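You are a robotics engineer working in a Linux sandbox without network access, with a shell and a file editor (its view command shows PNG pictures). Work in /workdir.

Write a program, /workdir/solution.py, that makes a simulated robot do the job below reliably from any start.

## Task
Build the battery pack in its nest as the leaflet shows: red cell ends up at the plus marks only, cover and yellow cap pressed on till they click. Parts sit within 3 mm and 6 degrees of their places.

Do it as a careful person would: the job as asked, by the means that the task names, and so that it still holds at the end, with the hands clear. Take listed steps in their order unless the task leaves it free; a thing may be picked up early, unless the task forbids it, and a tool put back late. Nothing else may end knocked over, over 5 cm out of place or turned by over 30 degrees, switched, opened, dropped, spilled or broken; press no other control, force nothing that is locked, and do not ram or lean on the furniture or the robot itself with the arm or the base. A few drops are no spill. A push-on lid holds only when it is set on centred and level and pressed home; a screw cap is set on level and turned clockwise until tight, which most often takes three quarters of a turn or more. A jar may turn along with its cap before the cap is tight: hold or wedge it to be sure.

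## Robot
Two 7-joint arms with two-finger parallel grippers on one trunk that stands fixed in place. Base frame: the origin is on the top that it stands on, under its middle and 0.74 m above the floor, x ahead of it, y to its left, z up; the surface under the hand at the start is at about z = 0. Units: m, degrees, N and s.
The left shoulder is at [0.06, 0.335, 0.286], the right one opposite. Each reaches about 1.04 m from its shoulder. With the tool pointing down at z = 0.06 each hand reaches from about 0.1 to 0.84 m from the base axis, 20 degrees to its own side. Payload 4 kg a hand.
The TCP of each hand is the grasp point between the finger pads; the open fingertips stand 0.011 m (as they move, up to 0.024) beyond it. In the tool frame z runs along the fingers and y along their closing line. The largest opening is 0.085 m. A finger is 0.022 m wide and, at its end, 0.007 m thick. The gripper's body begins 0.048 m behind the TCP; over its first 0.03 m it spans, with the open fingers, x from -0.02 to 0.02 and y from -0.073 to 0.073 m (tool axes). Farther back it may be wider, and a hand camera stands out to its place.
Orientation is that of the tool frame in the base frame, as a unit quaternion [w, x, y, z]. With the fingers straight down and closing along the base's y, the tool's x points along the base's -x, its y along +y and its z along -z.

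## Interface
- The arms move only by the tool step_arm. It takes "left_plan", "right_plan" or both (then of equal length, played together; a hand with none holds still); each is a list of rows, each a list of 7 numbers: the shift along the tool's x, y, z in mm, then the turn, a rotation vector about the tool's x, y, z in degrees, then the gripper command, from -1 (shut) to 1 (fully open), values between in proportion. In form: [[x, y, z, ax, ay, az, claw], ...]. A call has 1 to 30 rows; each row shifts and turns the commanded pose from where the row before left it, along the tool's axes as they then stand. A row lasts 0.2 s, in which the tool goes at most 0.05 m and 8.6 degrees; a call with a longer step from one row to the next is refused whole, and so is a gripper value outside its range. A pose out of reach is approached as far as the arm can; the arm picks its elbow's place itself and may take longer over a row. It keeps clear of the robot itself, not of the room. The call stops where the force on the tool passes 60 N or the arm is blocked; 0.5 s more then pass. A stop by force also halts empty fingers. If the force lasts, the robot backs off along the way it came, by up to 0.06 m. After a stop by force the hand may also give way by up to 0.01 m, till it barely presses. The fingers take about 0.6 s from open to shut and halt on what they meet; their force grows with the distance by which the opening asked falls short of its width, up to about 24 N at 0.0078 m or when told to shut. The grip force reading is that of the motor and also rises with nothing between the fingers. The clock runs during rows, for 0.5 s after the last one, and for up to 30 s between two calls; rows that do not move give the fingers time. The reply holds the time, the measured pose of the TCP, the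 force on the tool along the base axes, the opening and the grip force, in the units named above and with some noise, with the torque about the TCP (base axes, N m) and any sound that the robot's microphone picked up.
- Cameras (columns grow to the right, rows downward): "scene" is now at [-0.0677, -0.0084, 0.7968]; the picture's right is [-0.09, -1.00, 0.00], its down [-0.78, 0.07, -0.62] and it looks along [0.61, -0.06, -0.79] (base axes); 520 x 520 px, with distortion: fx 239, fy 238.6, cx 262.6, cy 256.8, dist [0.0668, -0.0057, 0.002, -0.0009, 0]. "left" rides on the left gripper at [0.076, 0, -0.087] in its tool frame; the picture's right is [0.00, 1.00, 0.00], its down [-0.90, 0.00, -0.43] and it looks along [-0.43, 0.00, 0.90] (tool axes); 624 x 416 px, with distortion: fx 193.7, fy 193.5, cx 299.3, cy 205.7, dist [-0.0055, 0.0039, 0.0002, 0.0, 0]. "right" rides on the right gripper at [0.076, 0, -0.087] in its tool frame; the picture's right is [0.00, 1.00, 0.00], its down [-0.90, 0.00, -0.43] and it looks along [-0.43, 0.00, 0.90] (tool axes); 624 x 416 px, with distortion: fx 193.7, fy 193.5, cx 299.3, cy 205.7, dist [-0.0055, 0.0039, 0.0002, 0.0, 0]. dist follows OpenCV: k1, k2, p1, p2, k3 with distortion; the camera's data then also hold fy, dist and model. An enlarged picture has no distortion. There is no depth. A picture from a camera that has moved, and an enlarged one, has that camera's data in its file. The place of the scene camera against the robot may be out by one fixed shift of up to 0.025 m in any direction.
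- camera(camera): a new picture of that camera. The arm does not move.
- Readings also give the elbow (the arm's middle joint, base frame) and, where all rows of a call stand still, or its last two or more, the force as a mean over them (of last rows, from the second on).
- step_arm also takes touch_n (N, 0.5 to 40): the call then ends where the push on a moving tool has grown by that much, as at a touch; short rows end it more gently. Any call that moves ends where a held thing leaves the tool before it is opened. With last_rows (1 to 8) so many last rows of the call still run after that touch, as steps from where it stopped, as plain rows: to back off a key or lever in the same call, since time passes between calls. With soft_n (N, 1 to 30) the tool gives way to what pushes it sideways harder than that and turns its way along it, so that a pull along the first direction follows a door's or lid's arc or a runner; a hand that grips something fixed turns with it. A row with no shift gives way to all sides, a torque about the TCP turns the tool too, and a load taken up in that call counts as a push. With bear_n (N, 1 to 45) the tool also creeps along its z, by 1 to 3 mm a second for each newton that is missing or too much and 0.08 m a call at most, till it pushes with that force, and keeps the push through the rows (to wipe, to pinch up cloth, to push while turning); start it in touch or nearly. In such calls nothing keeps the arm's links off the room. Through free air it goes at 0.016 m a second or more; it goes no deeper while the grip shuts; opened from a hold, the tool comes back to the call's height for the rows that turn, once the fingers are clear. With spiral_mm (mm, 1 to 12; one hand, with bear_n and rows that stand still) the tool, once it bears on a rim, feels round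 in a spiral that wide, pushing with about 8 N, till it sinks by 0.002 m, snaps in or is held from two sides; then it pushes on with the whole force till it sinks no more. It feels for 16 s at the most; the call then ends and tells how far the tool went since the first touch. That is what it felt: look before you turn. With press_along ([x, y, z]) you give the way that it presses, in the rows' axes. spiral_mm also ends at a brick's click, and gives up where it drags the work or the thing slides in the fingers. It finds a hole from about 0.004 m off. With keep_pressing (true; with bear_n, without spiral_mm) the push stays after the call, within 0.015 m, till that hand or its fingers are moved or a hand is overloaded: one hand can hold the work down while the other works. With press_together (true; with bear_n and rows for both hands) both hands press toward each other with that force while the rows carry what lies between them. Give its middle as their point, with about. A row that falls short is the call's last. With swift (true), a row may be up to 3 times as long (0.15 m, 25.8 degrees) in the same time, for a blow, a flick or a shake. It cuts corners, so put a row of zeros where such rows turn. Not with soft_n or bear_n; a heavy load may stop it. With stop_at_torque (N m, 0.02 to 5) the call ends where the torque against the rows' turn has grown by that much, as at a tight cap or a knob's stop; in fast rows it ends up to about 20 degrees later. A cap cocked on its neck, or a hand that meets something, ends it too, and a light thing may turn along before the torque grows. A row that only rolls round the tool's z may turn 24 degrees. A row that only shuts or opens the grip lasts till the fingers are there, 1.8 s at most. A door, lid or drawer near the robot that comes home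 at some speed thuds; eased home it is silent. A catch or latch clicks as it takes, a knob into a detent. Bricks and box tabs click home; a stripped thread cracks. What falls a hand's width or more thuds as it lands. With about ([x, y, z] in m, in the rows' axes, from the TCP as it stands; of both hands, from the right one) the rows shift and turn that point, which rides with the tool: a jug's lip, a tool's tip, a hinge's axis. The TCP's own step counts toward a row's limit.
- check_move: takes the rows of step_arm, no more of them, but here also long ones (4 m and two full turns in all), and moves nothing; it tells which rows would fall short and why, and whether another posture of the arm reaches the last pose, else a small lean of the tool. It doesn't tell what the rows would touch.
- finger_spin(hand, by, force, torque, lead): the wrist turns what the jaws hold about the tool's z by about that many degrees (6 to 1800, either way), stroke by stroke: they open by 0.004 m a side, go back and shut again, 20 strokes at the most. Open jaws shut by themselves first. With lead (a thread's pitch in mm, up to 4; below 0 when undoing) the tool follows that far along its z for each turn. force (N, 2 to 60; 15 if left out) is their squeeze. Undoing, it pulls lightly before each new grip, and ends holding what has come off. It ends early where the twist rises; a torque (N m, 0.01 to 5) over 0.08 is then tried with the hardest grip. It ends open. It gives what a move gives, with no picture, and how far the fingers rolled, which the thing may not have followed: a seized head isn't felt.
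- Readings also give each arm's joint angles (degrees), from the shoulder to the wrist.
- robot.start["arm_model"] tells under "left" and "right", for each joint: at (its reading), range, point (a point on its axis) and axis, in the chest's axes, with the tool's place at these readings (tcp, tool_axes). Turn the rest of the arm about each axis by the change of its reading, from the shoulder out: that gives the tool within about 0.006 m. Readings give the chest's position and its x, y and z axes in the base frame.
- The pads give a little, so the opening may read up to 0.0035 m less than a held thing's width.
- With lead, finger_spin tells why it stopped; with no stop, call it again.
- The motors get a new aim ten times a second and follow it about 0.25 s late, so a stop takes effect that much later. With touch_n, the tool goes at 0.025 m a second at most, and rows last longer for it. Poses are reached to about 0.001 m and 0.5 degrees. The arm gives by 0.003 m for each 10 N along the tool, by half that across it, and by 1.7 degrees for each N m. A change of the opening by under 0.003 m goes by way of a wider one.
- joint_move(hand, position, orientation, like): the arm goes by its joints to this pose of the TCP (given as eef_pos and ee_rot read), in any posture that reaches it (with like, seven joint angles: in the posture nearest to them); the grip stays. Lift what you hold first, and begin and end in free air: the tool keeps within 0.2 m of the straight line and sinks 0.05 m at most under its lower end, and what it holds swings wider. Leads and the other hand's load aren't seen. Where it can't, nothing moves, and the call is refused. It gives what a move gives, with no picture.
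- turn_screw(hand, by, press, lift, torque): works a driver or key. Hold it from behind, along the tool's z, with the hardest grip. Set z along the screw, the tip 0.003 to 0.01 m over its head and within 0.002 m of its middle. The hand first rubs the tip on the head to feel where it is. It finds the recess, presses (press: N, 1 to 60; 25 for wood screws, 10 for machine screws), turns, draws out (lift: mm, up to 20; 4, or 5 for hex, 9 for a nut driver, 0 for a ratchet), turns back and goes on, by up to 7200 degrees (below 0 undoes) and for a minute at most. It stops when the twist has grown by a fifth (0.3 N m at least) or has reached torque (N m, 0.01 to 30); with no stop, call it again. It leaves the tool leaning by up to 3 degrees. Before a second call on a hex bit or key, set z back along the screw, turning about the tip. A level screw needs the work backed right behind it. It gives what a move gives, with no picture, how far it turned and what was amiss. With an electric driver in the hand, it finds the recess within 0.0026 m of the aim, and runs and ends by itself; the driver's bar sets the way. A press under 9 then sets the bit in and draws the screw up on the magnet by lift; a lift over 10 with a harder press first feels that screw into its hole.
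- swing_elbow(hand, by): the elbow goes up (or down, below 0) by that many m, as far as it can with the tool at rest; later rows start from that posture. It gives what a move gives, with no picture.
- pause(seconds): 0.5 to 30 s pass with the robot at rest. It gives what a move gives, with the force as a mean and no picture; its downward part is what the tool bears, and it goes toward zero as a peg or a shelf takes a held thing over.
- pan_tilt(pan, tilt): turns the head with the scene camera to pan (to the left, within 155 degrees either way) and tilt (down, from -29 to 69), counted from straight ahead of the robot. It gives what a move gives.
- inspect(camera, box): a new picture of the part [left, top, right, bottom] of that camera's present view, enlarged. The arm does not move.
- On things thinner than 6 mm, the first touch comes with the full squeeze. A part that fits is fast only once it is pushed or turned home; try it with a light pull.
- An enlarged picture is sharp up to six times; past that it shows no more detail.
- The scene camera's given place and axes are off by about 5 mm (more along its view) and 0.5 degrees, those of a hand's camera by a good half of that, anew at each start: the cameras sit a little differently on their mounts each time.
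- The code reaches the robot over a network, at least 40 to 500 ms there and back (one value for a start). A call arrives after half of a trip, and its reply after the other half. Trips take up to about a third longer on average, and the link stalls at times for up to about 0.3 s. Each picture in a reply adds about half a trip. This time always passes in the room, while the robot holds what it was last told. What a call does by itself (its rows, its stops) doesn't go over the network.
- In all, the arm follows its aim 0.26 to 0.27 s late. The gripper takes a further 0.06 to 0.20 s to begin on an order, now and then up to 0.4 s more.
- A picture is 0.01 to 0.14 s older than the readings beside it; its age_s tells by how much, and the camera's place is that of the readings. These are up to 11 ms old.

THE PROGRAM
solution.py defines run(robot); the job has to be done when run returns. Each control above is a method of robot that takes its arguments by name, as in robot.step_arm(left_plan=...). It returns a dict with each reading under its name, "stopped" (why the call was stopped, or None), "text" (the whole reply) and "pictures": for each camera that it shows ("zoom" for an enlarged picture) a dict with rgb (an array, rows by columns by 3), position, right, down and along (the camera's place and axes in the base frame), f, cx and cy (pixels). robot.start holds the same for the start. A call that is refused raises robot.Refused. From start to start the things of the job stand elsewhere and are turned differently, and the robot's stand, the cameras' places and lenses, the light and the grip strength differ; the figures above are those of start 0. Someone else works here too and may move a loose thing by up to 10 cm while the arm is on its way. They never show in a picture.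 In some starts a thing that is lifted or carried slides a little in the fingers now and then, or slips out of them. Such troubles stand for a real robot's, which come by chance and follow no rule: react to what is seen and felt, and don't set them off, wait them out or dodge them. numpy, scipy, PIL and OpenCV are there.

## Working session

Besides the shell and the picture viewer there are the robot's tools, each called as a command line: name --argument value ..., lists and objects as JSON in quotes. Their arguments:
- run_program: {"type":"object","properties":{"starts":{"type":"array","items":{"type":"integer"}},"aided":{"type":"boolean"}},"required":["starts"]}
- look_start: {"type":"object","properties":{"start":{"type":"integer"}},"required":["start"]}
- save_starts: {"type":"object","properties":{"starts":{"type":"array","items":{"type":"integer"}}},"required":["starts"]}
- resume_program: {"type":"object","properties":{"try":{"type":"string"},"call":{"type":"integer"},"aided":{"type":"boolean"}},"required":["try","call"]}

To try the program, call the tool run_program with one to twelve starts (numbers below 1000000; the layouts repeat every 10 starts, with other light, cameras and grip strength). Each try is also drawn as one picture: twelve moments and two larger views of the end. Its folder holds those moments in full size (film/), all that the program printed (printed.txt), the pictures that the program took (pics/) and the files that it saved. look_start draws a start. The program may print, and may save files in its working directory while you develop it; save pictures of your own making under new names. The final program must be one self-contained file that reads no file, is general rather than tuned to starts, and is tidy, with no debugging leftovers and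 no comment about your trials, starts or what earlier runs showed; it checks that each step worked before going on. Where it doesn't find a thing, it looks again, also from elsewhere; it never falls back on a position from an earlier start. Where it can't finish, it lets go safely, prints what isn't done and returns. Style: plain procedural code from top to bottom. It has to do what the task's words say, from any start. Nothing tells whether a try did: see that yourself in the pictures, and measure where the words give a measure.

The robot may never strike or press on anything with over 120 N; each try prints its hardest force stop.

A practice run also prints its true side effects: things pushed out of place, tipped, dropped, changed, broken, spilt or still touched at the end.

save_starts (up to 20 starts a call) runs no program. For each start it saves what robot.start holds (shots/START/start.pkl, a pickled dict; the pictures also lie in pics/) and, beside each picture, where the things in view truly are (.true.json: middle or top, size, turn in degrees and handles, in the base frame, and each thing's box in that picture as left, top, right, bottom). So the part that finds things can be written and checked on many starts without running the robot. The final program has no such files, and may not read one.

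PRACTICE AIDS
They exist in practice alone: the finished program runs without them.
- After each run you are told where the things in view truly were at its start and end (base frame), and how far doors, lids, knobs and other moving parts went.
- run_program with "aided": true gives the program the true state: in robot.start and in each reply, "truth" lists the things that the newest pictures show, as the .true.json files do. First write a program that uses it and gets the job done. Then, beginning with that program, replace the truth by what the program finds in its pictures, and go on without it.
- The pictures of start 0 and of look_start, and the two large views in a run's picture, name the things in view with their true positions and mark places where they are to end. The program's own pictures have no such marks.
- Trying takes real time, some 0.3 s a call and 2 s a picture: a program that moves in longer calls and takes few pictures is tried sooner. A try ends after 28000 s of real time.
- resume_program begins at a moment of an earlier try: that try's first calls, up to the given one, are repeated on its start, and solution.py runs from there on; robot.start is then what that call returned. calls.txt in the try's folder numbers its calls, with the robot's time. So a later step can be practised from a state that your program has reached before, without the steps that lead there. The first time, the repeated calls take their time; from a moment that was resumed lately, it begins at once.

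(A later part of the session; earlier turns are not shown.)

```bash
cd /workdir && cat src/vision.py
```

```text
# ---------------------------------------------------------------- shapes (mm)
# A part's own axes: x along its length toward the BUTTON end, z up from its foot.

def box(length, width, z0, z1, x=0.0, y=0.0, bevel=0.0):
    corners = {(x + a * (length / 2 - c), y + b * (width / 2 - d), z)
               for a in (-1, 1) for b in (-1, 1) for c, d in ((bevel, 0), (0, bevel)) for z in (z0, z1)}
    return np.array(sorted(corners), float)


def disc(diameter, z0, z1, x=0.0, y=0.0, n=20):
    angles = np.arange(n) * 2 * np.pi / n
    return np.array([(x + diameter / 2 * np.cos(a), y + diameter / 2 * np.sin(a), z)
                     for a in angles for z in sorted({z0, z1})])


def patch(length, width, z, x=0.0, y=0.0, nx=5, ny=3):
    return np.array([(x + a * length, y + b * width, z)
                     for a in np.linspace(-0.5, 0.5, nx) for b in np.linspace(-0.5, 0.5, ny)])


def border(length, width, *heights):
    """Spots along a rectangle. Given at two heights, a spot counts if it agrees at either."""
    steps = np.linspace(-0.42, 0.42, 4)
    return np.array([[p for s in (-0.5, 0.5) for t in steps
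                      for p in ((t * length, s * width, z), (s * length, t * width, z))] for z in heights])


def dots(places, z):
    return np.array([(x, y, z) for x, y in places], float)


def faces(points):
    """The planes that bound a convex solid; None for a flat shape."""
    return np.unique(ConvexHull(points).equations.round(6), axis=0) if np.ptp(points, axis=0).min() > 0 else None


def placed(points, pose):
    return points @ pose[1].T + pose[0]


def level(x, y, z, yaw):
    return np.array([x, y, z], float), turn('z', yaw)


def joined(a, b):
    return a[0] + a[1] @ b[0], a[1] @ b[1]


def inverse(pose):
    return -pose[1].T @ pose[0], pose[1].T


def tilt_of(R):
    return np.degrees(np.arccos(np.clip(R[2, 2], -1, 1)))


def yaw_of(R):
    return np.degrees(np.arctan2(R[1, 0], R[0, 0]))


def wrap(degrees, period=360.0):
    return (degrees + period / 2) % period - period / 2


ORIGIN = level(0, 0, 0, 0)
COLUMNS = [-43.0, -21.5, 0.0, 21.5, 43.0]
SOCKETS = [(x, y) for x in COLUMNS for y in (12.5, -12.5)]
RACK_HOLES = [(x, y) for y in (23.0, -23.0) for x in (84.0, 42.0, 0.0, -42.0, -84.0)]
RACK_TOP, TRAY_FLOOR = 25.0, 4.0
TABS = [-43.0, -10.75, 32.25]
BETWEEN = [(x + 10.75, 0) for x in COLUMNS[:4]]


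def cell_model(end):
    top = [('red', disc(12, 65, 65, n=10))] if end == 'red' else [('neutral', disc(11, 65, 65, n=10))]
    return dict(size=(18, 18, 65), period=0,
                spots=top + [('neutral', disc(3, 65, 65, n=4)), ('not blue', disc(16, 65, 65, n=10)),
                             ('green', disc(6, 30, 42, n=4)), ('not ' + top[0][0], disc(17.4, 65, 65, n=10))],
                edges=[('green', disc(18.3, 1.0, 64.6, n=28)),
                       ('red', disc(16.4, 65, 65)) if end == 'red' else ('not green', disc(14.8, 65.1, 65.1))])


def plate_model(length):
    return dict(size=(length, 45, 16), period=180,
                spots=[('copper', border(length - 4, 41, 1)), ('copper', patch(length - 8, 20, 1)),
                       ('not copper', border(length + 5, 50, 0))]
                + [('not copper', patch(0, 36, 0, side * (length / 2 + 3), nx=1)) for side in (-1, 1)],
                edges=[('warm', box(length, 45, 0, 1, bevel=1.7)), (None, box(2, 13, 1, 16))])


# For each kind of thing: its size, after how many degrees it looks the same, the colours that
# show at spots on and around it, and convex pieces with the tone that sets off their outlines.
MODELS = {
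    'nest': dict(size=(175, 115, 18), period=360,
                 spots=[('reddish', patch(7, 40, 12.5, 74.7)),
                        ('red', dots([(x + a, -46 + b) for x in COLUMNS[::2] for a in (-5, 5) for b in (-5, 5)], 8.4)),
                        ('not red', dots([(x + a, -46 + b) for x in COLUMNS[1::2] for a in (-5, 5) for b in (-5, 5)], 8.4)),
                        ('neutral', border(168, 110, 8)), ('blue', border(190, 130, 0))],
                 edges=[('red' if k % 2 == 0 else 'light', box(17.9, 17.9, 8.4, 8.4, x, -46)) for k, x in enumerate(COLUMNS)]
                 + [('not red' if k % 2 == 0 else 'dark', box(12.07, 2.66, 8.4, 8.4, x, -46)) for k, x in enumerate(COLUMNS)]
                 + [('not red', box(2.66, 12.07, 8.4, 8.4, x, -46)) for x in COLUMNS[::2]]
                 + [('warm', box(126.4, 68.8, 8.4, 18.3)), ('red', box(12.3, 47.5, 8.4, 12.8, 74.7, bevel=1))]),
    'rack': dict(size=(240, 96, 25), period=180,
                 spots=[('green', np.array([dots(RACK_HOLES, z) for z in (30, 48)])),
                        ('not blue', border(230, 86, 6)), ('neutral', patch(126, 0, 25, nx=4, ny=1)),
                        ('blue', border(254, 112, 0, 25))],
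                 edges=[('green', disc(18, 26, 70.5, x, y, 12)) for x, y in RACK_HOLES]),
    'shell': dict(size=(113, 56, 24), period=180,
                  spots=[('charcoal', dots([(x, y) for x, _ in BETWEEN for y in (-22, 0, 22)], 24)), ('pit', dots(SOCKETS, 24)),
                         ('not charcoal', border(121, 64, 0, 22))],
                  edges=[('black', box(112.8, 56, 0, 17.5)), ('black', box(107, 49.8, 17.5, 24))]
                  + [('hole', disc(19.1, 23, 23, x, y)) for x, y in SOCKETS]),
    'plus cell': cell_model('red'),
    'minus cell': cell_model('grey'),
    'frame': dict(size=(108, 50, 16), period=360,
                  spots=[('grey', dots(BETWEEN + [(x, 0) for x in COLUMNS], 12)), ('not blue', border(105, 47, 14)),
                         ('not grey', dots(SOCKETS, 12)), ('not grey', border(116, 58, 0, 16)),
                         ('reddish', patch(6, 48, 14, 50, nx=4, ny=13)[:, None])],
                  edges=[('warm', box(108, 50.4, 0, 15.1)), ('red', box(1.8, 47.5, 12.9, 12.9, 52.85))]
                  + [('hole', disc(16.5, 11.1, 11.1, x, y)) for x, y in SOCKETS]),
    'narrow plate': plate_model(17),
    'wide plate': plate_model(38.8),
    'board': dict(size=(104, 49, 22), period=360,
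                  spots=[('green', border(99, 44, 1.6)), ('white', patch(11, 26, 22, -26)),
                         ('not green', border(111, 56, 0))],
                  edges=[('green', box(104, 48.6, 0, 1.6)),
                         ('pale', np.vstack([box(16, 32, 1.6, 20, -26, bevel=1.5), box(13, 29, 22, 22, -26, bevel=1)]))]
                  + [('red', box(7, 3.2, 1.7, 1.7, x, y)) for x in TABS for y in (-9.3, 9.3)]),
    'spring': dict(size=(10.4, 10.4, 12), period=0,
                   spots=[('steel', disc(8.5, 5, 11, n=8)), ('not steel', border(19, 19, 0, 12))],
                   edges=[('dark', disc(10.3, 0, 11)), ('cool', disc(10.3, 0, 11)), ('hole', disc(7.4, 10.5, 10.5))]),
    'button': dict(size=(16, 36, 18), period=180,
                   spots=[('red', patch(11, 21, 17, nx=3, ny=5)), ('red', patch(8, 22, 3, nx=3, ny=3)),
                          ('not red', border(23, 42, 0, 17))],
                   edges=[('red', np.vstack([box(16, 26, 0, 15), box(12, 22, 17.5, 17.5)])), ('red', box(11.7, 36, 0, 2))]),
    'cover': dict(size=(113, 56, 78), period=360,
                  spots=[('charcoal', patch(30, 20, 70, 10)), ('charcoal', patch(10, 46, 70, -47, nx=3, ny=5)),
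                         ('charcoal', border(110, 50, 70)), ('pit', patch(12, 27, 74, -26, nx=3)),
                         ('pit', patch(12, 22, 70, 43, nx=3)), ('not charcoal', border(123, 66, 0, 70))],
                  edges=[('black', box(113.3, 56, 0, 70)), ('warm', box(113, 55.8, 70, 70)), ('hole', box(19, 35.5, 74.4, 74.4, -26)),
                         ('hole', box(20, 30, 70.2, 70.2, 43))]),
    'cap': dict(size=(29, 45, 12.3), period=180,
                spots=[('yellow', border(24, 40, 12)), ('yellow', patch(12, 24, 12)), ('not yellow', border(36, 52, 0, 12)),
                       ('blue', border(50, 66, 0))],
                edges=[('warm', np.vstack([box(28.6, 44.6, 0, 11.3), box(26.6, 42.6, 12.3, 12.3)]))]),
}


# ---------------------------------------------------------------- pictures

TABLE_COLOUR = np.array([0.335, 0.565, 0.83])   # the blue top, with white at one


def ramp(value, low, high):
    return np.clip((value - low) / (high - low), 0, 1)


def balanced(rgb, hand):
    """The picture with the camera's cast and exposure taken out by way of the table's colour."""
    pixels = rgb[::4, ::4].reshape(-1, 3).astype(float)
    table = pixels[(pixels[:, 2] > 1.5 * pixels[:, 0]) & (pixels[:, 2] > 1.15 * pixels[:, 1]) & (pixels[:, 2] > 60)]
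    if len(table) > 0.03 * len(pixels):
        table = table[table[:, 2] >= np.median(table[:, 2])]
        gains[hand] = TABLE_COLOUR / np.median(table, axis=0)
    return cv2.GaussianBlur((rgb * gains.get(hand, 1 / 220)).astype(np.float32), (0, 0), 0.8)


def speck(view):
    """Where the picture is without hue and full of fine detail, as on a coil of steel."""
    scale = view['f'] / view['eye'][2]
    detail = np.hypot(*np.gradient(tone(view, 'shade')))
    soft = cv2.GaussianBlur(view['image'], (0, 0), scale)
    return (ramp(cv2.GaussianBlur(np.minimum(detail, 0.05), (0, 0), 0.7 * scale), 0.008, 0.032)
            * ramp(np.ptp(soft, axis=2) / (soft.max(axis=2) + 0.03), 0.55, 0.35)).astype(np.float32)


def colour(view, name):
    """How surely each pixel has this colour, from 0 to 1."""
    if name.startswith('not '):
        return 1 - colour(view, name[4:])
    if name not in view['colours']:
        r, g, b = cv2.split(view['image'])
        top = np.maximum(np.maximum(r, g), b) + 0.03
        dull = ramp((top - 0.03 - np.minimum(np.minimum(r, g), b)) / top, 0.42, 0.25)
        view['colours'][name] = {
            'blue': lambda: ramp((b - r) / top, 0.25, 0.42) * ramp((b - g) / top, 0.0, 0.15),
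            'green': lambda: ramp((g - np.maximum(r, b)) / top, 0.05, 0.2),
            'red': lambda: ramp((r - g) / top, 0.3, 0.55) * ramp((g - b) / top, 0.22, 0.12),
            'reddish': lambda: ramp((r - g) / top, 0.0, 0.3),
            'copper': lambda: ramp((r - g) / top, 0.18, 0.33) * ramp((g - b) / top, 0.06, 0.14),
            'yellow': lambda: ramp((g - b) / top, 0.25, 0.45) * ramp((r - g) / top, -0.1, 0.0) * ramp(g, 0.3, 0.45),
            'neutral': lambda: dull,
            'charcoal': lambda: dull * ramp(r, 0.06, 0.11) * ramp(r, 0.55, 0.42),
            'pit': lambda: ramp(r, 0.16, 0.1) * ramp(top, 0.33, 0.23),
            'grey': lambda: dull * ramp(top, 0.3, 0.42) * ramp(r, 0.95, 0.8),
            'steel': lambda: speck(view),
            'white': lambda: dull * ramp(r, 0.55, 0.75),
        }[name]()
    return view['colours'][name]


def tone(view, name):
    """A plain mix of the colour channels, in which edges keep their true place."""
    if name.startswith('not '):
        return -tone(view, name[4:])
    if name == 'steel':
        return colour(view, name)
    if name == 'shade':
        return 0.5 * np.log(view['image'].mean(axis=2) + 0.08)
    mix = {'light': (0.33, 0.33, 0.33), 'dark': (-0.33, -0.33, -0.33), 'black': (0.7, 0, -1.4), 'hole': (-0.6, -0.4, 0), 'pale': (1, 0, 0), 'red': (1, -1, 0),
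           'green': (-0.3, 1, -0.7), 'warm': (1, 0, -1), 'cool': (-3, 0, 3.2)}[name]
    return view['image'] @ np.float32(mix)


def project(view, points):
    local = (points - view['eye']) @ view['axes']
    return view['centre'] + view['f'] * local[..., :2] / np.maximum(local[..., 2:], 1.0)


def sample(image, pixels, outside):
    flat = pixels.reshape(-1, 2).T
    values = ndimage.map_coordinates(image, flat[::-1], order=1, cval=outside)
    return values.reshape(pixels.shape[:-1])


def entry(eye, points, planes, margin):
    """Which part of the way from the eye to each point lies before a convex solid; 1 if it is not in the way."""
    start = planes[:, :3] @ eye + planes[:, 3] + margin
    slope = (points - eye) @ planes[:, :3].T
    cross = -start / np.where(abs(slope) < 1e-9, 1e-9, slope)
    enter = np.where(slope < 0, cross, 0).max(axis=1)
    leave = np.where(slope >= 0, cross, 1).min(axis=1)
    return np.where(enter < np.minimum(leave, 1), enter, 1)


def hidden(eye, points, planes, margin=0.4):
    return entry(eye, points, planes, margin) < 1


def finger_solids(width):
    tip, half = tip_length(width), width / 2
    return [box(span, depth, tip - z0, tip - z1, y=side * (half + depth / 2 - 0.6))
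            for side in (-1, 1) for span, depth, z0, z1 in ((24, 9.5, 39, -1), (26, 16, 50, 7), (42, 36, 90, 36))]


def mark_fingers(view, width):
    """Note what the hand's own fingers hide."""
    solids = [placed(solid, view['tool']) for solid in finger_solids(width)]
    covered = np.zeros(view['image'].shape[:2], np.uint8)
    for solid in solids:
        cv2.fillConvexPoly(covered, cv2.convexHull(project(view, solid).astype(np.int32)), 1)
    return dict(view, fingers=[faces(solid) for solid in solids], covered=covered > 0)


def likeness(view, spots, floor, poses):
    """How well the colours agree with a thing that stands at each pose (x, y, yaw), from 0 to 1."""
    px, py, yaw = poses.T[:, :, None, None]
    cos, sin = np.cos(np.radians(yaw)), np.sin(np.radians(yaw))
    total = np.ones(len(poses))
    for name, points in spots:
        x, y, z = np.moveaxis(points, -1, 0)
        world = np.stack(np.broadcast_arrays(px + cos * x - sin * y, py + sin * x + cos * y, floor + z), -1)
        pixels = np.clip(project(view, world) + 1.5, 0, np.array(view['image'].shape[1::-1]) + 1).astype(int)
        values = np.pad(np.where(view['covered'], 0.6, colour(view, name)), 1, constant_values=0.3)[pixels[..., 1], pixels[..., 0]]
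        total *= 0.03 + 0.97 * values.max(axis=1).mean(axis=1)
    return total


def search(view, kind, floor, centre, radius, avoid=()):
    """The pose within the radius where the picture looks most like this thing, and its likeness."""
    model = MODELS[kind]
    step = min(model['size'][1] / 5, model['size'][0] / 4, 8)
    swing = np.degrees(2.5 * step / max(model['size'][:2])) if model['period'] else 0
    ticks = np.arange(-int(radius / step), int(radius / step) + 1) * step
    places = np.stack(np.meshgrid(ticks, ticks), -1).reshape(-1, 2) + centre[:2]
    name, points = model['spots'][0]
    points = points.reshape(-1, 3)
    near = int(2 * np.hypot(*points[:, :2].T).min() * view['f'] / (view['eye'][2] - floor - points[0, 2])) + 5
    pixels = project(view, np.c_[places, np.full(len(places), floor + points[0, 2])])
    keep = sample(cv2.dilate(colour(view, name), np.ones((near, near), np.uint8)), pixels, 0) > 0.4
    for other in avoid:
        keep &= np.hypot(*(places - other[:2]).T) > 0.7 * min(model['size'][:2])
    if not keep.any():
        return None, 0.0
    yaws = np.arange(0, model['period'], swing) if swing else [0.0]
    poses = np.vstack([np.c_[places[keep], np.full(keep.sum(), yaw)] for yaw in yaws])
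    scores = np.concatenate([likeness(view, model['spots'], floor, poses[k:k + 5000]) for k in range(0, len(poses), 5000)])
    nudges = np.array([(a, b, c) for a in (-1, 0, 1) for b in (-1, 0, 1) for c in (-1, 0, 1)]) * [step, step, swing]
    for scale, count in ((0.5, 60), (0.25, 30), (0.12, 12), (0.06, 6)):
        poses = np.unique((poses[np.argsort(-scores)[:count], None] + nudges * scale).reshape(-1, 3), axis=0)
        scores = likeness(view, model['spots'], floor, poses)
    best = poses[scores.argmax()]
    alike = (scores > 0.98 * scores.max()) & (abs(poses - best) <= [step, step, swing]).all(axis=1)
    x, y, yaw = poses[alike].mean(axis=0)
    return level(x, y, floor, yaw), scores.max()


def scale_at(view, kind, pose):
    """Pixels to the mm at the thing."""
    return view['f'] / np.linalg.norm(view['eye'] - pose[0] - pose[1] @ UP * MODELS[kind]['size'][2] / 2)


def outline(view, kind, pose):
    """The visible outlines of the thing's pieces: for each its tone, points in the thing's axes and
    their outward directions in the picture."""
    pieces = [(name, points, faces(points)) for name, points in MODELS[kind]['edges']]
    eye = (view['eye'] - pose[0]) @ pose[1]
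    lines = []
    for name, points, own in pieces:
        pixels = project(view, placed(points, pose))
        hull = cv2.convexHull(pixels.astype(np.float32), returnPoints=False)[:, 0]
        marks, normals, run = [], [], 3.0
        for a, b in zip(hull, np.roll(hull, -1)):
            dx, dy = pixels[b] - pixels[a]
            length = min(np.hypot(dx, dy), 2000)
            for t in np.arange(run, length, 6) / length:
                marks.append(points[a] + t * (points[b] - points[a]))
                normals.append(np.array([dy, -dx]) / np.hypot(dx, dy))
            run = (run - length) % 6
        if name is None or not marks or (own is None and eye[2] < points[0, 2]):
            continue
        marks, normals = np.array(marks), np.array(normals)
        at = project(view, placed(marks, pose))
        normals *= np.sign(((at - pixels.mean(axis=0)) * normals).sum(axis=1))[:, None]
        seen = ((at > 4) & (at < np.array(view['image'].shape[1::-1]) - 5)).all(axis=1)
        for other_name, other, planes in pieces:
            if planes is not None and planes is not own and (own is not None or (planes @ np.r_[points.mean(axis=0), 1]).max() > -0.5):
                seen &= ~hidden(eye, marks, planes)
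                if other_name == name and own is not None:
                    ring = cv2.convexHull(project(view, placed(other, pose)).astype(np.float32))
                    seen &= [cv2.pointPolygonTest(ring, tuple(map(float, p)), False) < 0 for p in at + 1.5 * normals]
        for planes in view['fingers']:
            seen &= ~hidden(view['eye'], placed(marks, pose), planes, 0)
        if seen.any():
            lines.append((name, marks[seen], normals[seen]))
    return lines


def learn(view, kind, pose):
    """All edges that this picture shows on the thing, in the form of an outline."""
    solids = [planes for planes in (faces(points) for _, points in MODELS[kind]['edges']) if planes is not None]
    eye = (view['eye'] - pose[0]) @ pose[1]
    free = cv2.erode((~view['covered']).astype(np.uint8), np.ones((5, 5), np.uint8), borderValue=0) > 0
    lines = []
    for name in ('shade', MODELS[kind]['edges'][0][0]):
        image = tone(view, name).astype(np.float32)
        dy, dx = np.gradient(image)
        v, u = np.nonzero(free & (cv2.Canny((dx * 2000).astype(np.int16), (dy * 2000).astype(np.int16), 25, 45, L2gradient=True) > 0))
        normals = -np.c_[dx[v, u], dy[v, u]] / np.hypot(dx[v, u], dy[v, u])[:, None]
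        at = np.c_[u, v] + normals * steepest(image, np.c_[u, v], normals, 1)[0][:, None]
        far = eye + 400 * np.c_[(at - view['centre']) / view['f'], np.ones(len(at))] @ view['axes'].T @ pose[1]
        depth = np.min([entry(eye, far, planes, -0.5) for planes in solids], axis=0)
        on = np.flatnonzero(depth < 1)
        on = on[np.random.default_rng(0).permutation(len(on))[:400]]
        if len(on):
            lines.append((name, eye + depth[on, None] * (far[on] - eye), normals[on]))
    return lines


def steepest(image, at, normals, reach):
    """Where the image falls most steeply along each normal (pixels), and whether that is a clear edge."""
    offsets = np.arange(-reach - 2, reach + 3.0)
    profile = sample(image, at[:, None] + normals[:, None] * offsets[:, None], np.nan)
    drop = np.nan_to_num(profile[:, :-2] - profile[:, 2:]) / 2
    peak = drop[:, 1:-1].argmax(axis=1) + 1
    left, mid, right = (drop[np.arange(len(peak)), peak + k] for k in (-1, 0, 1))
    shift = offsets[peak + 1] + 0.5 * np.clip((left - right) / np.minimum(left - 2 * mid + right, -1e-6), -1, 1)
    return shift, (mid >= left) & (mid >= right) & (mid > 0.008)


def weight(name):
    return 0.3 if name == 'hole' else 1.0


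def shifted(pose, change, about=ORIGIN):
    """The pose after a shift (mm) and a turn (degrees) along the axes of about, a frame fixed to the thing."""
    step = np.array(change[:3], float), Rotation.from_rotvec(change[3:], degrees=True).as_matrix()
    return joined(joined(joined(pose, about), step), inverse(about))


def sweep(views, kind, pose, limits, about=ORIGIN, learnt=None):
    """Try shifts and turns within the limits, ever finer. Returns the pose whose outline meets the most edges."""
    random, limits = np.random.default_rng(0), np.array(limits, float)
    lever = np.repeat([1, np.radians(max(MODELS[kind]['size']) / 2)], 3)
    lines = [(k, name, placed(marks[::2], inverse(about)), normals[::2])
             for k, view in enumerate(views) for name, marks, normals in learnt or outline(view, kind, pose)]
    scales = [scale_at(view, kind, pose) for view in views]
    finest = max(0.7, 1.2 / min(scales))
    cells = np.prod(2 * (limits * lever)[limits > 0] / finest)
    count = int(np.clip(2 * cells, 200, 6000))
    step = finest * max(1, (cells / count) ** (1 / np.count_nonzero(limits)))
    changes = random.uniform(-1, 1, (count, 6)) * limits
    while True:
        turns = Rotation.from_rotvec(changes[:, 3:], degrees=True).as_matrix()
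        total, slopes = np.zeros(len(changes)), {}
        for k, name, marks, normals in lines:
            view, width = views[k], step * scales[k]
            if (k, name) not in slopes:
                slopes[k, name] = np.gradient(cv2.GaussianBlur(tone(view, name), (0, 0), 0.5 * width))
            pixels = project(view, placed(marks @ turns.transpose(0, 2, 1) + changes[:, None, :3], joined(pose, about)))
            u, v = np.moveaxis(np.clip(pixels + 0.5, 0, np.array(view['image'].shape[1::-1]) - 1).astype(int), -1, 0)
            drop = -(slopes[k, name][1][v, u] * normals[:, 0] + slopes[k, name][0][v, u] * normals[:, 1]) * width
            total += weight(name) * np.tanh(np.maximum(drop, 0) / 0.12).sum(axis=1)
        best = changes[np.argsort(-total)[:30]]
        if step <= finest:
            return shifted(pose, best[0], about)
        changes = np.vstack([best, np.repeat(best, 60, axis=0) + random.normal(0, 0.5 * step, (1800, 6)) / lever * (limits > 0)])
        step = max(finest, 0.7 * step)


def edges_near(view, kind, pose, span, learnt=None):
    """For each point of the outline the edge within span (mm) of it. A row holds the point, the edge's
    pixel, its outward direction in mm to the pixel, and a weight that is zero where no edge shows."""
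    scale = scale_at(view, kind, pose)
    rows = [np.zeros((0, 8))]
    for name, marks, normals in learnt or outline(view, kind, pose):
        at = project(view, placed(marks, pose))
        shift, clear = steepest(tone(view, name), at, normals, max(2, int(span * scale)))
        rows.append(np.c_[marks, at + normals * shift[:, None], normals / scale, clear * weight(name)])
    return np.vstack(rows)


def misfit(view, pose, edges):
    """How far (mm) the edges lie from the outline at this pose."""
    return ((project(view, placed(edges[:, :3], pose)) - edges[:, 3:5]) * edges[:, 5:7]).sum(axis=1)


def fit(views, kind, pose, freedom, about=ORIGIN, learnt=None):
    """Lay the thing's outline on the edges in the pictures. freedom: how far it is likely to shift (mm) and
    turn (degrees). Returns the pose and the share of the outline that has an edge."""
    freedom, x = np.array(freedom, float), np.zeros(6)

    def errors_at(x):
        return np.concatenate([misfit(view, shifted(pose, x * freedom, about), rows) for view, rows in zip(views, edges)])

    for span in (1.0, 0.7, 0.5) if learnt else (1.8, 1.3, 1.0):
        edges = [edges_near(view, kind, shifted(pose, x * freedom, about), span, learnt) for view in views]
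        weights = np.vstack(edges)[:, 7]
        if np.count_nonzero(weights) < 6:
            return pose, 0.0
        for _ in range(4):
            errors = errors_at(x)
            slopes = np.array([errors_at(x + d) - errors for d in np.eye(6) * 1e-3]) * 1e3
            weighted = slopes * weights / (1 + (errors * 4 / span) ** 2)
            x -= np.linalg.solve(weighted @ slopes.T + 0.1 * np.eye(6), weighted @ errors + 0.1 * x)
    tolerance = max(0.5, 1.2 / scale_at(views[0], kind, pose))
    return shifted(pose, x * freedom, about), np.mean((abs(errors_at(x)) < tolerance) & (weights > 0))


def locate(view, kind, floor, centre, radius, avoid=()):
    """Find a thing that stands on a level floor. Returns its pose and how sure that is, from 0 to 1."""
    pose, score = search(view, kind, floor, centre, radius, avoid)
    if score < 0.2:
        return None, 0.0
    limits = np.array([6, 6, 0, 0, 0, 6 if MODELS[kind]['period'] else 0])
    pose, share = fit([view], kind, sweep([view], kind, pose, limits), limits)
    return pose, score * share
```

```bash
cd /workdir && cat src/main.py
```

```text
# ---------------------------------------------------------------- looking

def mounted(view, correction):
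    """The view with its camera put where the correction of the mount says."""
    axes = view['given axes']
    return dict(view, eye=view['tool'][0] + axes @ (lens[view['hand']]['place'] + correction[:3]),
                axes=axes @ Rotation.from_rotvec(correction[3:], degrees=True).as_matrix())


def look(robot, hand, points=None):
    """An enlarged picture from a hand's camera that holds these points, or else a wide one."""
    p, R = tcp(hand)
    camera = lens[hand]
    width, height = camera['size']
    if points is None:
        middle, half = camera['centre'] + [0, -0.42 * camera['f']], 0.64 * camera['f']
    else:
        axes = R @ camera['axes']
        pixels = project(dict(camera, eye=p + axes @ camera['place'], axes=axes), points).clip(0, camera['size'])
        middle = (pixels.min(axis=0) + pixels.max(axis=0)) / 2
        half = max(np.ptp(pixels[:, 0]) / 3, np.ptp(pixels[:, 1]) / 2, 35)
    half = np.array([1.5, 1]) * min(half, height / 2, width / 3)
    middle = np.clip(middle, half, camera['size'] - half)
    picture = robot.inspect(camera=hand, box=[int(round(v)) for v in (*(middle - half), *(middle + half))])['pictures']['zoom']
    view = {'hand': hand, 'tool': (p, R), 'given axes': np.array([picture[k] for k in ('right', 'down', 'along')]).T,
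            'f': picture['f'], 'centre': np.array([picture['cx'], picture['cy']]),
            'image': balanced(picture['rgb'], hand), 'colours': {}}
    return mark_fingers(mounted(view, mount[hand]), opening(hand))


def surround(kind, pose, margin):
    length, width, height = MODELS[kind]['size']
    return placed(box(length + 2 * margin, width + 2 * margin, 0, height), pose)


def make_room(robot, hand, y):
    """Take the other hand well away from the nest and from the place where this one will work."""
    other = HANDS[hand == 'left']
    aside = max(SIDE[other] * pack['y'] + 400, SIDE[other] * y + 320)
    if SIDE[other] * aim[other][0][1] < aside - 30 or aim[other][0][2] < 280:
        travel(robot, other, np.array([400.0, SIDE[other] * aside, 300.0]), upright(180), 300)


def nearer_hand(y):
    return 'left' if y > pack['y'] else 'right'


def look_from(robot, hand, place, points=None):
    make_room(robot, hand, place[1])
    travel(robot, hand, np.array(place, float), upright(180), place[2], 85)
    return look(robot, hand, points)


def survey(robot):
    """Wide pictures of the whole table."""
    return [look_from(robot, hand, [400, y * SIDE[hand], 330]) for hand in HANDS for y in (190, 440)]


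def others_like(name):
    """The places of the other things that could be taken for this one."""
    family = kinds[name].split()[-1]
    return [pose[0] for other, pose in {**where, **built}.items() if other != name and kinds[other].endswith(family)]


def best_in(views, name, floors):
    finds = [locate(view, kinds[name], floor, np.array([420, view['eye'][1]]), 300, others_like(name))
             for view in views for floor in floors]
    return max(finds, key=lambda find: find[1])


def measure(robot, kind, pose):
    """Take a thing's whole pose, with its height and tilt, from two sides. Returns it and how well it fits."""
    hand, (x, y, z) = nearer_hand(pose[0][1]), pose[0]
    height = max(z + MODELS[kind]['size'][2] + 60, sky() + 30)
    views = [look_from(robot, hand, [max(x - 30, 335), y + aside, height], surround(kind, pose, 20)) for aside in (-60, 60)]
    spin = 6 if MODELS[kind]['period'] else 0
    ray = (views[0]['eye'] + views[1]['eye']) / 2 - pose[0]
    starts = [sweep(views[0], kind, (pose[0] + lift * ray / ray[2], pose[1]), (8, 8, 0, 0, 0, spin)) for lift in (0, -4, 4, 8, 12)]
    pose, share = max((fit(views, kind, start, (5, 5, 5, 5, 5, spin)) for start in starts), key=lambda result: result[1])
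    pose, share = fit(views, kind, pose, (5, 5, 5, 5, 5, spin))
    if tilt_of(pose[1]) < 3:
        floor = min((0, TRAY_FLOOR, pose[0][2]), key=lambda floor: abs(floor - pose[0][2]) or 2.5)
        pose, share = fit(views, kind, level(*pose[0][:2], floor, yaw_of(pose[1])), (5, 5, 0, 0, 0, spin))
    return pose, share


def find_again(robot, name, floors):
    """Look for a thing that is not where it was: first around that place, then over the whole table."""
    x, y, z = where[name][0]
    floors = sorted({0, TRAY_FLOOR, round(z), *floors})
    for whole_table in (False, True):
        views = survey(robot) if whole_table else [look_from(robot, nearer_hand(y), [max(x - 70, 330), y, 230])]
        pose, sure = best_in(views, name, floors)
        if sure > 0.2:
            pose, share = measure(robot, kinds[name], pose)
            if share > 0.4 and all(np.linalg.norm(pose[0] - other) > 10 for other in others_like(name)):
                where[name] = pose
                return
    raise Trouble('the %s is not to be found' % name)


def calibrate(robot, nest):
    """Fit the nest's pose and the mounts of both hand cameras to pictures of the nest's marks."""
    shots = []
    for hand in HANDS:
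        make_room(robot, hand, nest[0][1])
        for swing, back, aside, height in ((0, 60, 90, 190), (90, 10, 0, 105), (0, 20, -70, 105), (-90, 40, 0, 105)):
            R = upright(180 + swing * SIDE[hand])
            travel(robot, hand, nest[0] + [0, aside * SIDE[hand], height] - back * R[:, 0], R, height, 85)
            view = look(robot, hand, surround('nest', nest, -5))
            pose, _ = search(view, 'nest', 0, nest[0], 12)
            if pose is not None:
                pose, share = fit([view], 'nest', sweep([view], 'nest', pose, (4, 4, 4, 0, 0, 2)), (5, 5, 4, 0.5, 0.5, 3))
                edges = edges_near(view, 'nest', pose, 0.8)
                if share > 0.5:
                    shots.append((view, edges[edges[:, 7] > 0]))
        if sum(view['hand'] == hand for view, _ in shots) < 3:
            raise Trouble("the nest's marks could not be measured")
    spread = np.tile([4, 4, 4, 0.4, 0.4, 0.4], 2)

    def errors(x):
        pose = level(x[0], x[1], 0, x[2])
        corrections = dict(zip(HANDS, x[3:].reshape(2, 6)))
        return np.concatenate([misfit(mounted(view, corrections[view['hand']]), pose, edges) for view, edges in shots]
                              + [0.5 * x[3:] / spread])

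    x = least_squares(errors, np.r_[nest[0][:2], yaw_of(nest[1]), np.zeros(12)]).x
    x = least_squares(errors, x, loss='soft_l1', f_scale=0.2).x
    mount.update(zip(HANDS, x[3:].reshape(2, 6)))
    return level(x[0], x[1], 0, x[2])


# ---------------------------------------------------------------- gripping

# Ways to hold each kind, the best first: the axis along which the fingers close, the width there,
# the grip's place along the part's length and the height of the fingertips over its foot.
GRIPS = {
    'shell': [('y', width, x, z) for width, z in ((55.8, 13), (50, 20.3)) for x in (0, 14, -14, 28, -28)],
    'plus cell': [('x', 18, 0, 50)],
    'minus cell': [('x', 18, 0, 52)],
    'frame': [('y', 50, x, z) for z in (4, 10) for x in (0, 14, -14, 28, -28)],
    'narrow plate': [('x', 2, 0, 6)],
    'wide plate': [('x', 2, 0, 6)],
    'board': [('y', 32, -26, z) for z in (7, 13)],
    'spring': [('y', 10.4, 4, 3.5)],
    'button': [('y', 26, 0, 6)],
    'cover': [('y', 56, x, z) for z in (42, 56) for x in (0, 15, -15)],
    'cap': [(axis, width, 0, z) for z in (3, 7) for axis, width in (('y', 44.6), ('x', 28.6))],
}


PRESS_AT = {'cover': (10, 0, 70), 'cap': (0, 0, 12.3)}      # where a part that clicks is pressed
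GOOD_FIT = {'shell': 0.45, 'frame': 0.4, 'spring': 0.35, 'cover': 0.45}


def obstacles(but):
    """Boxes (pose, length, width, top) of all that stands on the table."""
    boxes = [(pose, *MODELS[kinds[name]]['size'][:2], pose[0][2] + MODELS[kinds[name]]['size'][2])
             for name, pose in where.items() if name != but]
    return boxes + [(pack['nest'], 175, 115, 12), (pack['nest'], 127, 69, 19), (pack['nest'], 114, 57, pack['top'])]


def clearance(tool, width, boxes):
    """The least gap between the gripper, coming straight down to this pose, and the boxes."""
    half, tip = width / 2, tip_length(width)
    profile = [(11, half, 0), (11, half + 8, 0), (13, half + 14, 9), (13, half + 16, 33), (18, half + 32, 43),
               (20, half + 34, 60), (20, max(half + 34, 60), 80), (38, 72, 100)]
    points = [(a * x, b * y, tip - h) for x, y, h in profile for a in (-1, -0.5, 0, 0.5, 1) for b in (-1, 1)]
    points = placed(np.array(points + [(x, y, -70) for x in (50, 75, 100) for y in (-25, 0, 25)], float), tool)
    gaps = []
    for pose, length, breadth, top in boxes:
        local = abs((points - pose[0]) @ pose[1])
        beside = np.maximum(local[:, 0] - length / 2, local[:, 1] - breadth / 2)
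        gaps.append(np.maximum(beside, points[:, 2] - top + 1).min())
    return min(gaps)


def alike(kind, pose, like):
    """The poses in which the thing looks the same as in this one; those of a round thing line up with like."""
    period = MODELS[kind]['period']
    first = 0 if period else yaw_of(like[1]) - yaw_of(pose[1])
    return [shifted(pose, [0, 0, 0, 0, 0, first + angle]) for angle in range(0, 360, period or 45)]


def ways_to_hold(kind):
    """Each way as its cost, the tool's pose in the thing's axes and the thing's width there."""
    for rank, (axis, width, x, z) in enumerate(GRIPS[kind]):
        for yaw in (0, 180) if axis == 'y' else (90, 270):
            for lean in (0, 15, -15, 30, -30):
                R = upright(yaw) @ turn('y', lean)
                tips = np.array([x, 0, z + 11 * abs(R[2, 0])]) + (11 * R[:, 2] * [1, 1, 0] if width > 20 else 0)
                yield rank + 0.5 * abs(lean), (tips - tip_length(width) * R[:, 2], R), width


def plan_grip(name, goal, failed):
    """The best way to take the thing so that it can be set at the goal, unlike the ways that have failed."""
    kind, boxes, options = kinds[name], obstacles(name), []
    ends = [goal] if kind == 'spring' else alike(kind, goal, goal)[::1 if MODELS[kind]['period'] else 4]
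    for hand in HANDS:
        for cost, grip, width in ways_to_hold(kind):
            end = min(ends, key=lambda end: strain(hand, joined(end, grip)))
            cost += strain(hand, joined(end, grip)) + 18 * (hand != nearer_hand(where[name][0][1]))
            for pose in alike(kind, where[name], goal):
                tool = joined(pose, grip)
                again = sum(old['hand'] == hand and angle_between(old['tool'][1], tool[1]) < 10
                            and np.linalg.norm(old['tool'][0] - tool[0]) < 5 for old in failed)
                options += [(cost + strain(hand, tool) + 10 - play + 20 * again,
                             dict(hand=hand, pose=pose, grip=grip, tool=tool, end=end, width=width, open=width + play))
                            for play in (10, 6)]
    best, least = None, np.inf
    for cost, plan in sorted(options, key=lambda option: option[0]):
        if cost < least:
            cost += 30 * max(0, 3 - clearance(plan['tool'], plan['open'], boxes))
            best, least = (plan, cost) if cost < least else (best, least)
    return best


def sky():
    """The height that clears all on the table."""
    return max(top for *_, top in obstacles(None)) + 14


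def below_tcp(R, width):
    """How far the lowest corner of the fingertips lies under the TCP."""
    return -tip_length(width) * R[2, 2] + 11 * abs(R[2, 0]) + (width / 2 + 7) * abs(R[2, 1])


def approach(robot, name, goal, failed, plan):
    """Bring a hand over the thing and measure it from there. Fills in the plan for taking it."""
    kind, close = kinds[name], False
    for _ in range(8):
        plan.update(plan_grip(name, goal, failed))
        hand, pose, (p, R) = plan['hand'], plan['pose'], plan['tool']
        tips = below_tcp(R, plan['open'])
        low = surround(kind, pose, 0)[:, 2].max() + 22 + tips
        hover = np.r_[p[:2], low]
        if not close and clearance((hover, R), plan['open'], obstacles(name)) < 25:
            hover[2] = max(low, sky() + tips)
        make_room(robot, hand, p[1])
        travel(robot, hand, hover, R, hover[2] if close else sky() + tips + 10, plan['open'])
        view = look(robot, hand, surround(kind, pose, 14))
        if tilt_of(pose[1]) < 1:
            found, sure = locate(view, kind, pose[0][2], pose[0], 28, others_like(name))
        else:
            found, sure = fit([view], kind, pose, (2, 2, 0.5, 1, 1, 2))
        if sure < 0.3:
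            close = False
            find_again(robot, name, [])
            continue
        where[name] = found = min(alike(kind, found, pose), key=lambda other: angle_between(other[1], pose[1]))
        shift, spin = np.linalg.norm(found[0] - pose[0]), angle_between(found[1], pose[1])
        if shift < 6 and spin < 6 and hover[2] < low + 18:
            plan.update(pose=found, tool=joined(found, plan['grip']))
            return
        close = shift < 6 and spin < 6
    raise Trouble('the %s does not stay in view' % name)


def grasp(robot, name, plan):
    """Close the fingers on the thing and note in the plan how it sits in them."""
    hand, kind, (p, R) = plan['hand'], kinds[name], plan['tool']
    above = np.r_[p[:2], aim[hand][0][2] - 17]
    if move(robot, hand, [(above, R)], touch_n=6) or move(robot, hand, [(p, R)], step=4, touch_n=4):
        raise Trouble('the fingers met something beside the %s' % name)
    seen, meant = joined(inverse(tcp(hand)), plan['pose']), inverse(plan['grip'])
    width = set_jaws(robot, hand, 0)
    if not plan['width'] - min(2.5, plan['width'] / 2) < width < plan['width'] + 2:
        raise Trouble('the fingers did not close on the %s' % name)
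    plan.update(held=(np.array([seen[0][0], meant[0][1], seen[0][2]]), meant[1]), holds=width, learnt=None)
    if not kind.endswith(('cell', 'plate')):
        pose = joined(tcp(hand), plan['held'])
        plan['learnt'] = learn(look(robot, hand, surround(kind, pose, 10)), kind, pose)


def holding(plan):
    return 'holds' in plan and abs(opening(plan['hand']) - plan['holds']) < min(2.5, plan['holds'] / 2)


def slide(view, kind, pose, width, learnt):
    """The pose of a held thing, which may have slid down between the pads and swung about them."""
    p, R = view['tool']
    ahead = np.cross(R[:, 1], -UP) / np.linalg.norm(np.cross(R[:, 1], -UP))
    pads = joined(inverse(pose), (p + (tip_length(width) - 7) * R[:, 2], np.c_[ahead, R[:, 1], np.cross(ahead, R[:, 1])]))
    freedom = np.array([0.02, 0.3, 3, 0.3, 0.03 * max(MODELS[kind]['size']), 0.3])
    found, share = fit([view], kind, pose, freedom, pads, learnt)
    for limits, gain in (((0, 0, 16, 0, 8, 0), 0.05), ((12, 0, 25, 0, 60, 0), 0.15)):
        if share + gain < 0.85:
            freedom[0] = max(freedom[0], limits[0] / 4)
            other, better = fit([view], kind, sweep([view], kind, pose, limits, pads, learnt), freedom, pads, learnt)
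            if better > share + gain:
                found, share = other, better
    return found, share


def check_hold(robot, name, plan):
    """See how the thing sits in the fingers now, and correct the plan if it has slid. Returns whether it has."""
    if not holding(plan):
        raise Trouble('the %s has left the fingers' % name)
    kind, tool = kinds[name], tcp(plan['hand'])
    pose = joined(tool, plan['held'])
    found, share = slide(look(robot, plan['hand'], surround(kind, pose, 10)), kind, pose, plan['holds'], plan['learnt'])
    corners = surround(kind, pose, 0)
    slid = np.linalg.norm(placed(corners, joined(found, inverse(pose))) - corners, axis=1).max() > 1.3
    plan['last'] = joined(inverse(tool), found), share, plan['held']
    if slid and share > 0.3:
        plan['held'] = joined(inverse(tool), found)
    return slid


# ---------------------------------------------------------------- setting in

NUDGES = [(0, 0), (0, 0), (1, 0), (-1, 0), (0, 1), (0, -1), (1, 1), (-1, -1), (1, -1), (-1, 1), (2, 0), (-2, 0), (0, 2), (0, -2)]


def insert(robot, name, plan, end, rim, push, fingers_above=0):
    """Carry the held thing over the end pose and lower it till it is there, or as low as the fingers may go.
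    rim is the height at which its foot can first meet something."""
    hand, nudges = plan['hand'], list(NUDGES)

    def tool_at(height, nudge=(0, 0)):
        return joined((np.r_[end[0][:2] + nudge, height], end[1]), inverse(plan['held']))

    def foot():
        return joined(tcp(hand), plan['held'])[0][2]

    if rise(robot, hand, 24) or not holding(plan):
        raise Trouble('the %s could not be lifted' % name)
    travel(robot, hand, *tool_at(rim + 14), tool_at(sky() + 6)[0][2])
    for _ in range(len(NUDGES) + 4):
        if check_hold(robot, name, plan):
            nudges = list(NUDGES)
        if not nudges:
            break
        nudge = 1.1 * np.array(nudges.pop(0))
        p, R = tool_at(rim + 1.5, nudge)
        if not (move(robot, hand, [(p + 3 * UP, R), (p, R)], step=4, touch_n=push) or settle(robot, hand, p, R)):
            bias = (aim[hand][0] - p) * [0.5, 0.5, 0]
            lowest = fingers_above + below_tcp(R, plan['holds']) - tool_at(0)[0][2]
            p, R = tool_at(max(lowest, end[0][2] - 2.5), nudge)
            move(robot, hand, [(p + bias, R)], step=3, touch_n=push)
            if holding(plan) and foot() < max(lowest, end[0][2]) + 1.6:
                return
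        if not holding(plan):
            raise Trouble('the %s has left the fingers' % name)
        rise(robot, hand, max(rim + 10 - foot(), 5))
    raise Trouble('the %s does not go in' % name)


def clicked():
    heard = [word for word in ' '.join(sounds).replace(',', ' ').split() if word in ('snap', 'pop')]
    return heard[-1:] == ['snap']


def press(robot, hand, limit):
    """Push on in small steps until something clicks, or with this force at the most."""
    p, R = aim[hand]
    for depth in np.arange(1.2, 18, 1.2):
        if clicked() or force(hand)[2] > limit or move(robot, hand, [(p - depth * UP, R)], rest=3):
            break
    move(robot, hand, [(tcp(hand)[0], R)])


def let_go(robot, plan, height):
    """Open the fingers a little and take them straight up."""
    hand = plan['hand']
    plan.pop('holds', None)
    if jaws[hand] == 0:
        set_jaws(robot, hand, min(max(plan['width'], opening(hand)) + 6, 85))
    rise(robot, hand, height + below_tcp(aim[hand][1], opening(hand)) - aim[hand][0][2])


def press_home(robot, hand, spot):
    """Press on this spot with the tips of the shut fingers till it clicks."""
    R = upright(heading(hand, aim[hand])[0])
    travel(robot, hand, spot + (tip_length(0) + 18) * UP, R, 0, 0)
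    move(robot, hand, [(spot + (tip_length(0) - 2) * UP, R)], step=2, touch_n=3)
    press(robot, hand, 27)
    rise(robot, hand, 30)
    set_jaws(robot, hand, 60)


def is_at(kind, pose, goal):
    """Whether the pose lies well within what the task allows."""
    spin = wrap(yaw_of(pose[1]) - yaw_of(goal[1]), MODELS[kind]['period']) if MODELS[kind]['period'] else 0
    return np.linalg.norm(pose[0] - goal[0]) < 2.6 and abs(spin) < 4 and tilt_of(pose[1]) < 4


def check_place(robot, hand, name, goal):
    """See that the thing sits at its goal. If it does not, note where it is."""
    kind = kinds[name]
    pose, share = fit([look(robot, hand, surround(kind, goal, 10))], kind, goal, (3, 3, 0, 0, 0, 3))
    pack['after'] = pose, share
    if share < GOOD_FIT.get(kind, 0.6) or not is_at(kind, pose, goal):
        pose, share = measure(robot, kind, goal)
        if share < 0.6 * GOOD_FIT.get(kind, 0.6) or not is_at(kind, pose, goal):
            where[name] = pose
            raise Trouble('the %s does not sit right' % name)


def put_back(robot, name, plan):
    """Set the thing down where it came from if it is still held, and take the hand up."""
    origin = plan['pose']
    try:
        if holding(plan):
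            rim = RACK_TOP if kinds[name].endswith('cell') else origin[0][2] + 6
            insert(robot, name, plan, origin, max(rim, origin[0][2] + 6), 4)
    except Trouble:
        if holding(plan):
            p, R = aim[plan['hand']]
            move(robot, plan['hand'], [(np.r_[p[:2], below_tcp(R, plan['holds']) + 2], R)], step=4, touch_n=4)
    let_go(robot, plan, sky() + 10)


def fit_in(robot, name, x, y, seat, rim, push, fingers_above=0):
    """Take the thing and set it in the pack with its foot at (x, y, seat) in the nest's axes."""
    kind, failed = kinds[name], []
    goal = joined(pack['nest'], level(x, y, seat, 0))
    top = seat + MODELS[kind]['size'][2]
    for _ in range(6):
        plan = {}
        try:
            approach(robot, name, goal, failed, plan)
            grasp(robot, name, plan)
            del sounds[:]
            insert(robot, name, plan, plan['end'], rim, push, fingers_above)
            where[name] = goal
            if kind in PRESS_AT:
                press(robot, plan['hand'], 14)
            let_go(robot, plan, max(pack['top'], top) + 26)
            if kind in PRESS_AT and not clicked():
                press_home(robot, plan['hand'], placed(np.array(PRESS_AT[kind]), goal))
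                if not clicked():
                    raise Trouble('the %s does not click' % name)
            check_place(robot, plan['hand'], name, plan['end'])
            built[name], pack['top'] = where.pop(name), max(pack['top'], top)
            return
        except Trouble as trouble:
            print('%s: %s' % (name, trouble))
            if 'holds' not in plan:
                failed.append(plan)
            put_back(robot, name, plan)
    raise Trouble('the %s could not be set in' % name)


# ---------------------------------------------------------------- the job

def nearest(kind):
    names = [name for name in where if kinds[name] == kind]
    if not names:
        raise Trouble('no %s is left' % kind)
    return min(names, key=lambda name: np.linalg.norm(where[name][0] - pack['nest'][0]))


def take_stock(robot):
    """Find the nest and all parts."""
    views = survey(robot)
    kinds['nest'] = 'nest'
    nest, sure = best_in(views, 'nest', [0])
    if sure < 0.3:
        raise Trouble('the nest is not to be found')
    pack.update(y=nest[0][1], top=19)
    pack['nest'] = calibrate(robot, nest)
    views = [mounted(view, mount[view['hand']]) for view in views]
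    for name in ('rack', 'cover', 'shell', 'frame', 'cap', 'board', 'wide plate', 'other wide plate', 'narrow plate', 'button'):
        kinds[name] = name.replace('other ', '')
        pose, sure = best_in(views, name, [TRAY_FLOOR if name.endswith(('plate', 'button')) else 0])
        if sure < 0.12:
            raise Trouble('the %s is not to be found' % name)
        where[name] = pose
    row = where['button'][0] - where['narrow plate'][0]
    where['spring'], kinds['spring'] = level(*(where['button'][0] - 41 * row / np.linalg.norm(row)), 0), 'spring'
    view = min(views, key=lambda view: abs(view['eye'][1] - where['rack'][0][1]))
    for k, (x, y) in enumerate(RACK_HOLES):
        name, pose = 'cell %d' % (k + 1), joined(where['rack'], level(x, y, 6, 0))
        redness = sample(colour(view, 'reddish'), project(view, placed(disc(11, 65, 65), pose)), 0).mean()
        where[name], kinds[name] = pose, 'plus cell' if redness > 0.4 else 'minus cell'


def build(robot):
    take_stock(robot)
    fit_in(robot, 'shell', 0, 0, 8, 19, 8)
    for x in COLUMNS[::2]:
        for y in (12.5, -12.5):
            fit_in(robot, nearest('plus cell'), x, y, 11, 32.5, 6)
    for x in COLUMNS[1::2]:
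        for y in (12.5, -12.5):
            fit_in(robot, nearest('minus cell'), x, y, 11, 32.5, 6, fingers_above=78)
    fit_in(robot, 'frame', 0, 0, 66, 77, 6)
    fit_in(robot, 'narrow plate', TABS[0], 0, 77.2, 82.5, 4)
    fit_in(robot, nearest('wide plate'), TABS[1], 0, 77.2, 82.5, 4)
    fit_in(robot, nearest('wide plate'), TABS[2], 0, 77.2, 82.5, 4)
    fit_in(robot, 'board', 0, 0, 81.6, 94, 4)
    fit_in(robot, 'spring', 43, 0, 83, 92, 3)
    fit_in(robot, 'button', 43, 0, 87, 96, 3)
    fit_in(robot, 'cover', 0, 0, 28.5, 106, 4)
    fit_in(robot, 'cap', -26, 0, 99, 106, 4)


def run(robot):
    note(robot.start)
    pack['y'] = 0.0
    for hand in HANDS:
        picture, (p, R) = robot.start['pictures'][hand], tcp(hand)
        axes = np.array([picture[k] for k in ('right', 'down', 'along')]).T
        lens[hand] = dict(place=(np.array(picture['position']) * 1000 - p) @ axes, axes=R.T @ axes, f=picture['f'],
                          centre=np.array([picture['cx'], picture['cy']]), size=np.array(picture['rgb'].shape[1::-1]))
        mount[hand], jaws[hand] = np.zeros(6), 85
    for hand in HANDS:
        note(robot.joint_move(hand=hand, position=[0.42, 0.24 * SIDE[hand], 0.33], orientation=[0, 1, 0, 0],
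                              like=[20, 25, 0, 85, 0, 70, -20]))
        aim[hand] = tcp(hand)
    try:
        build(robot)
    except Trouble as trouble:
        print('Not finished:', trouble)
    for hand in HANDS:
        make_room(robot, hand, pack['y'])
```

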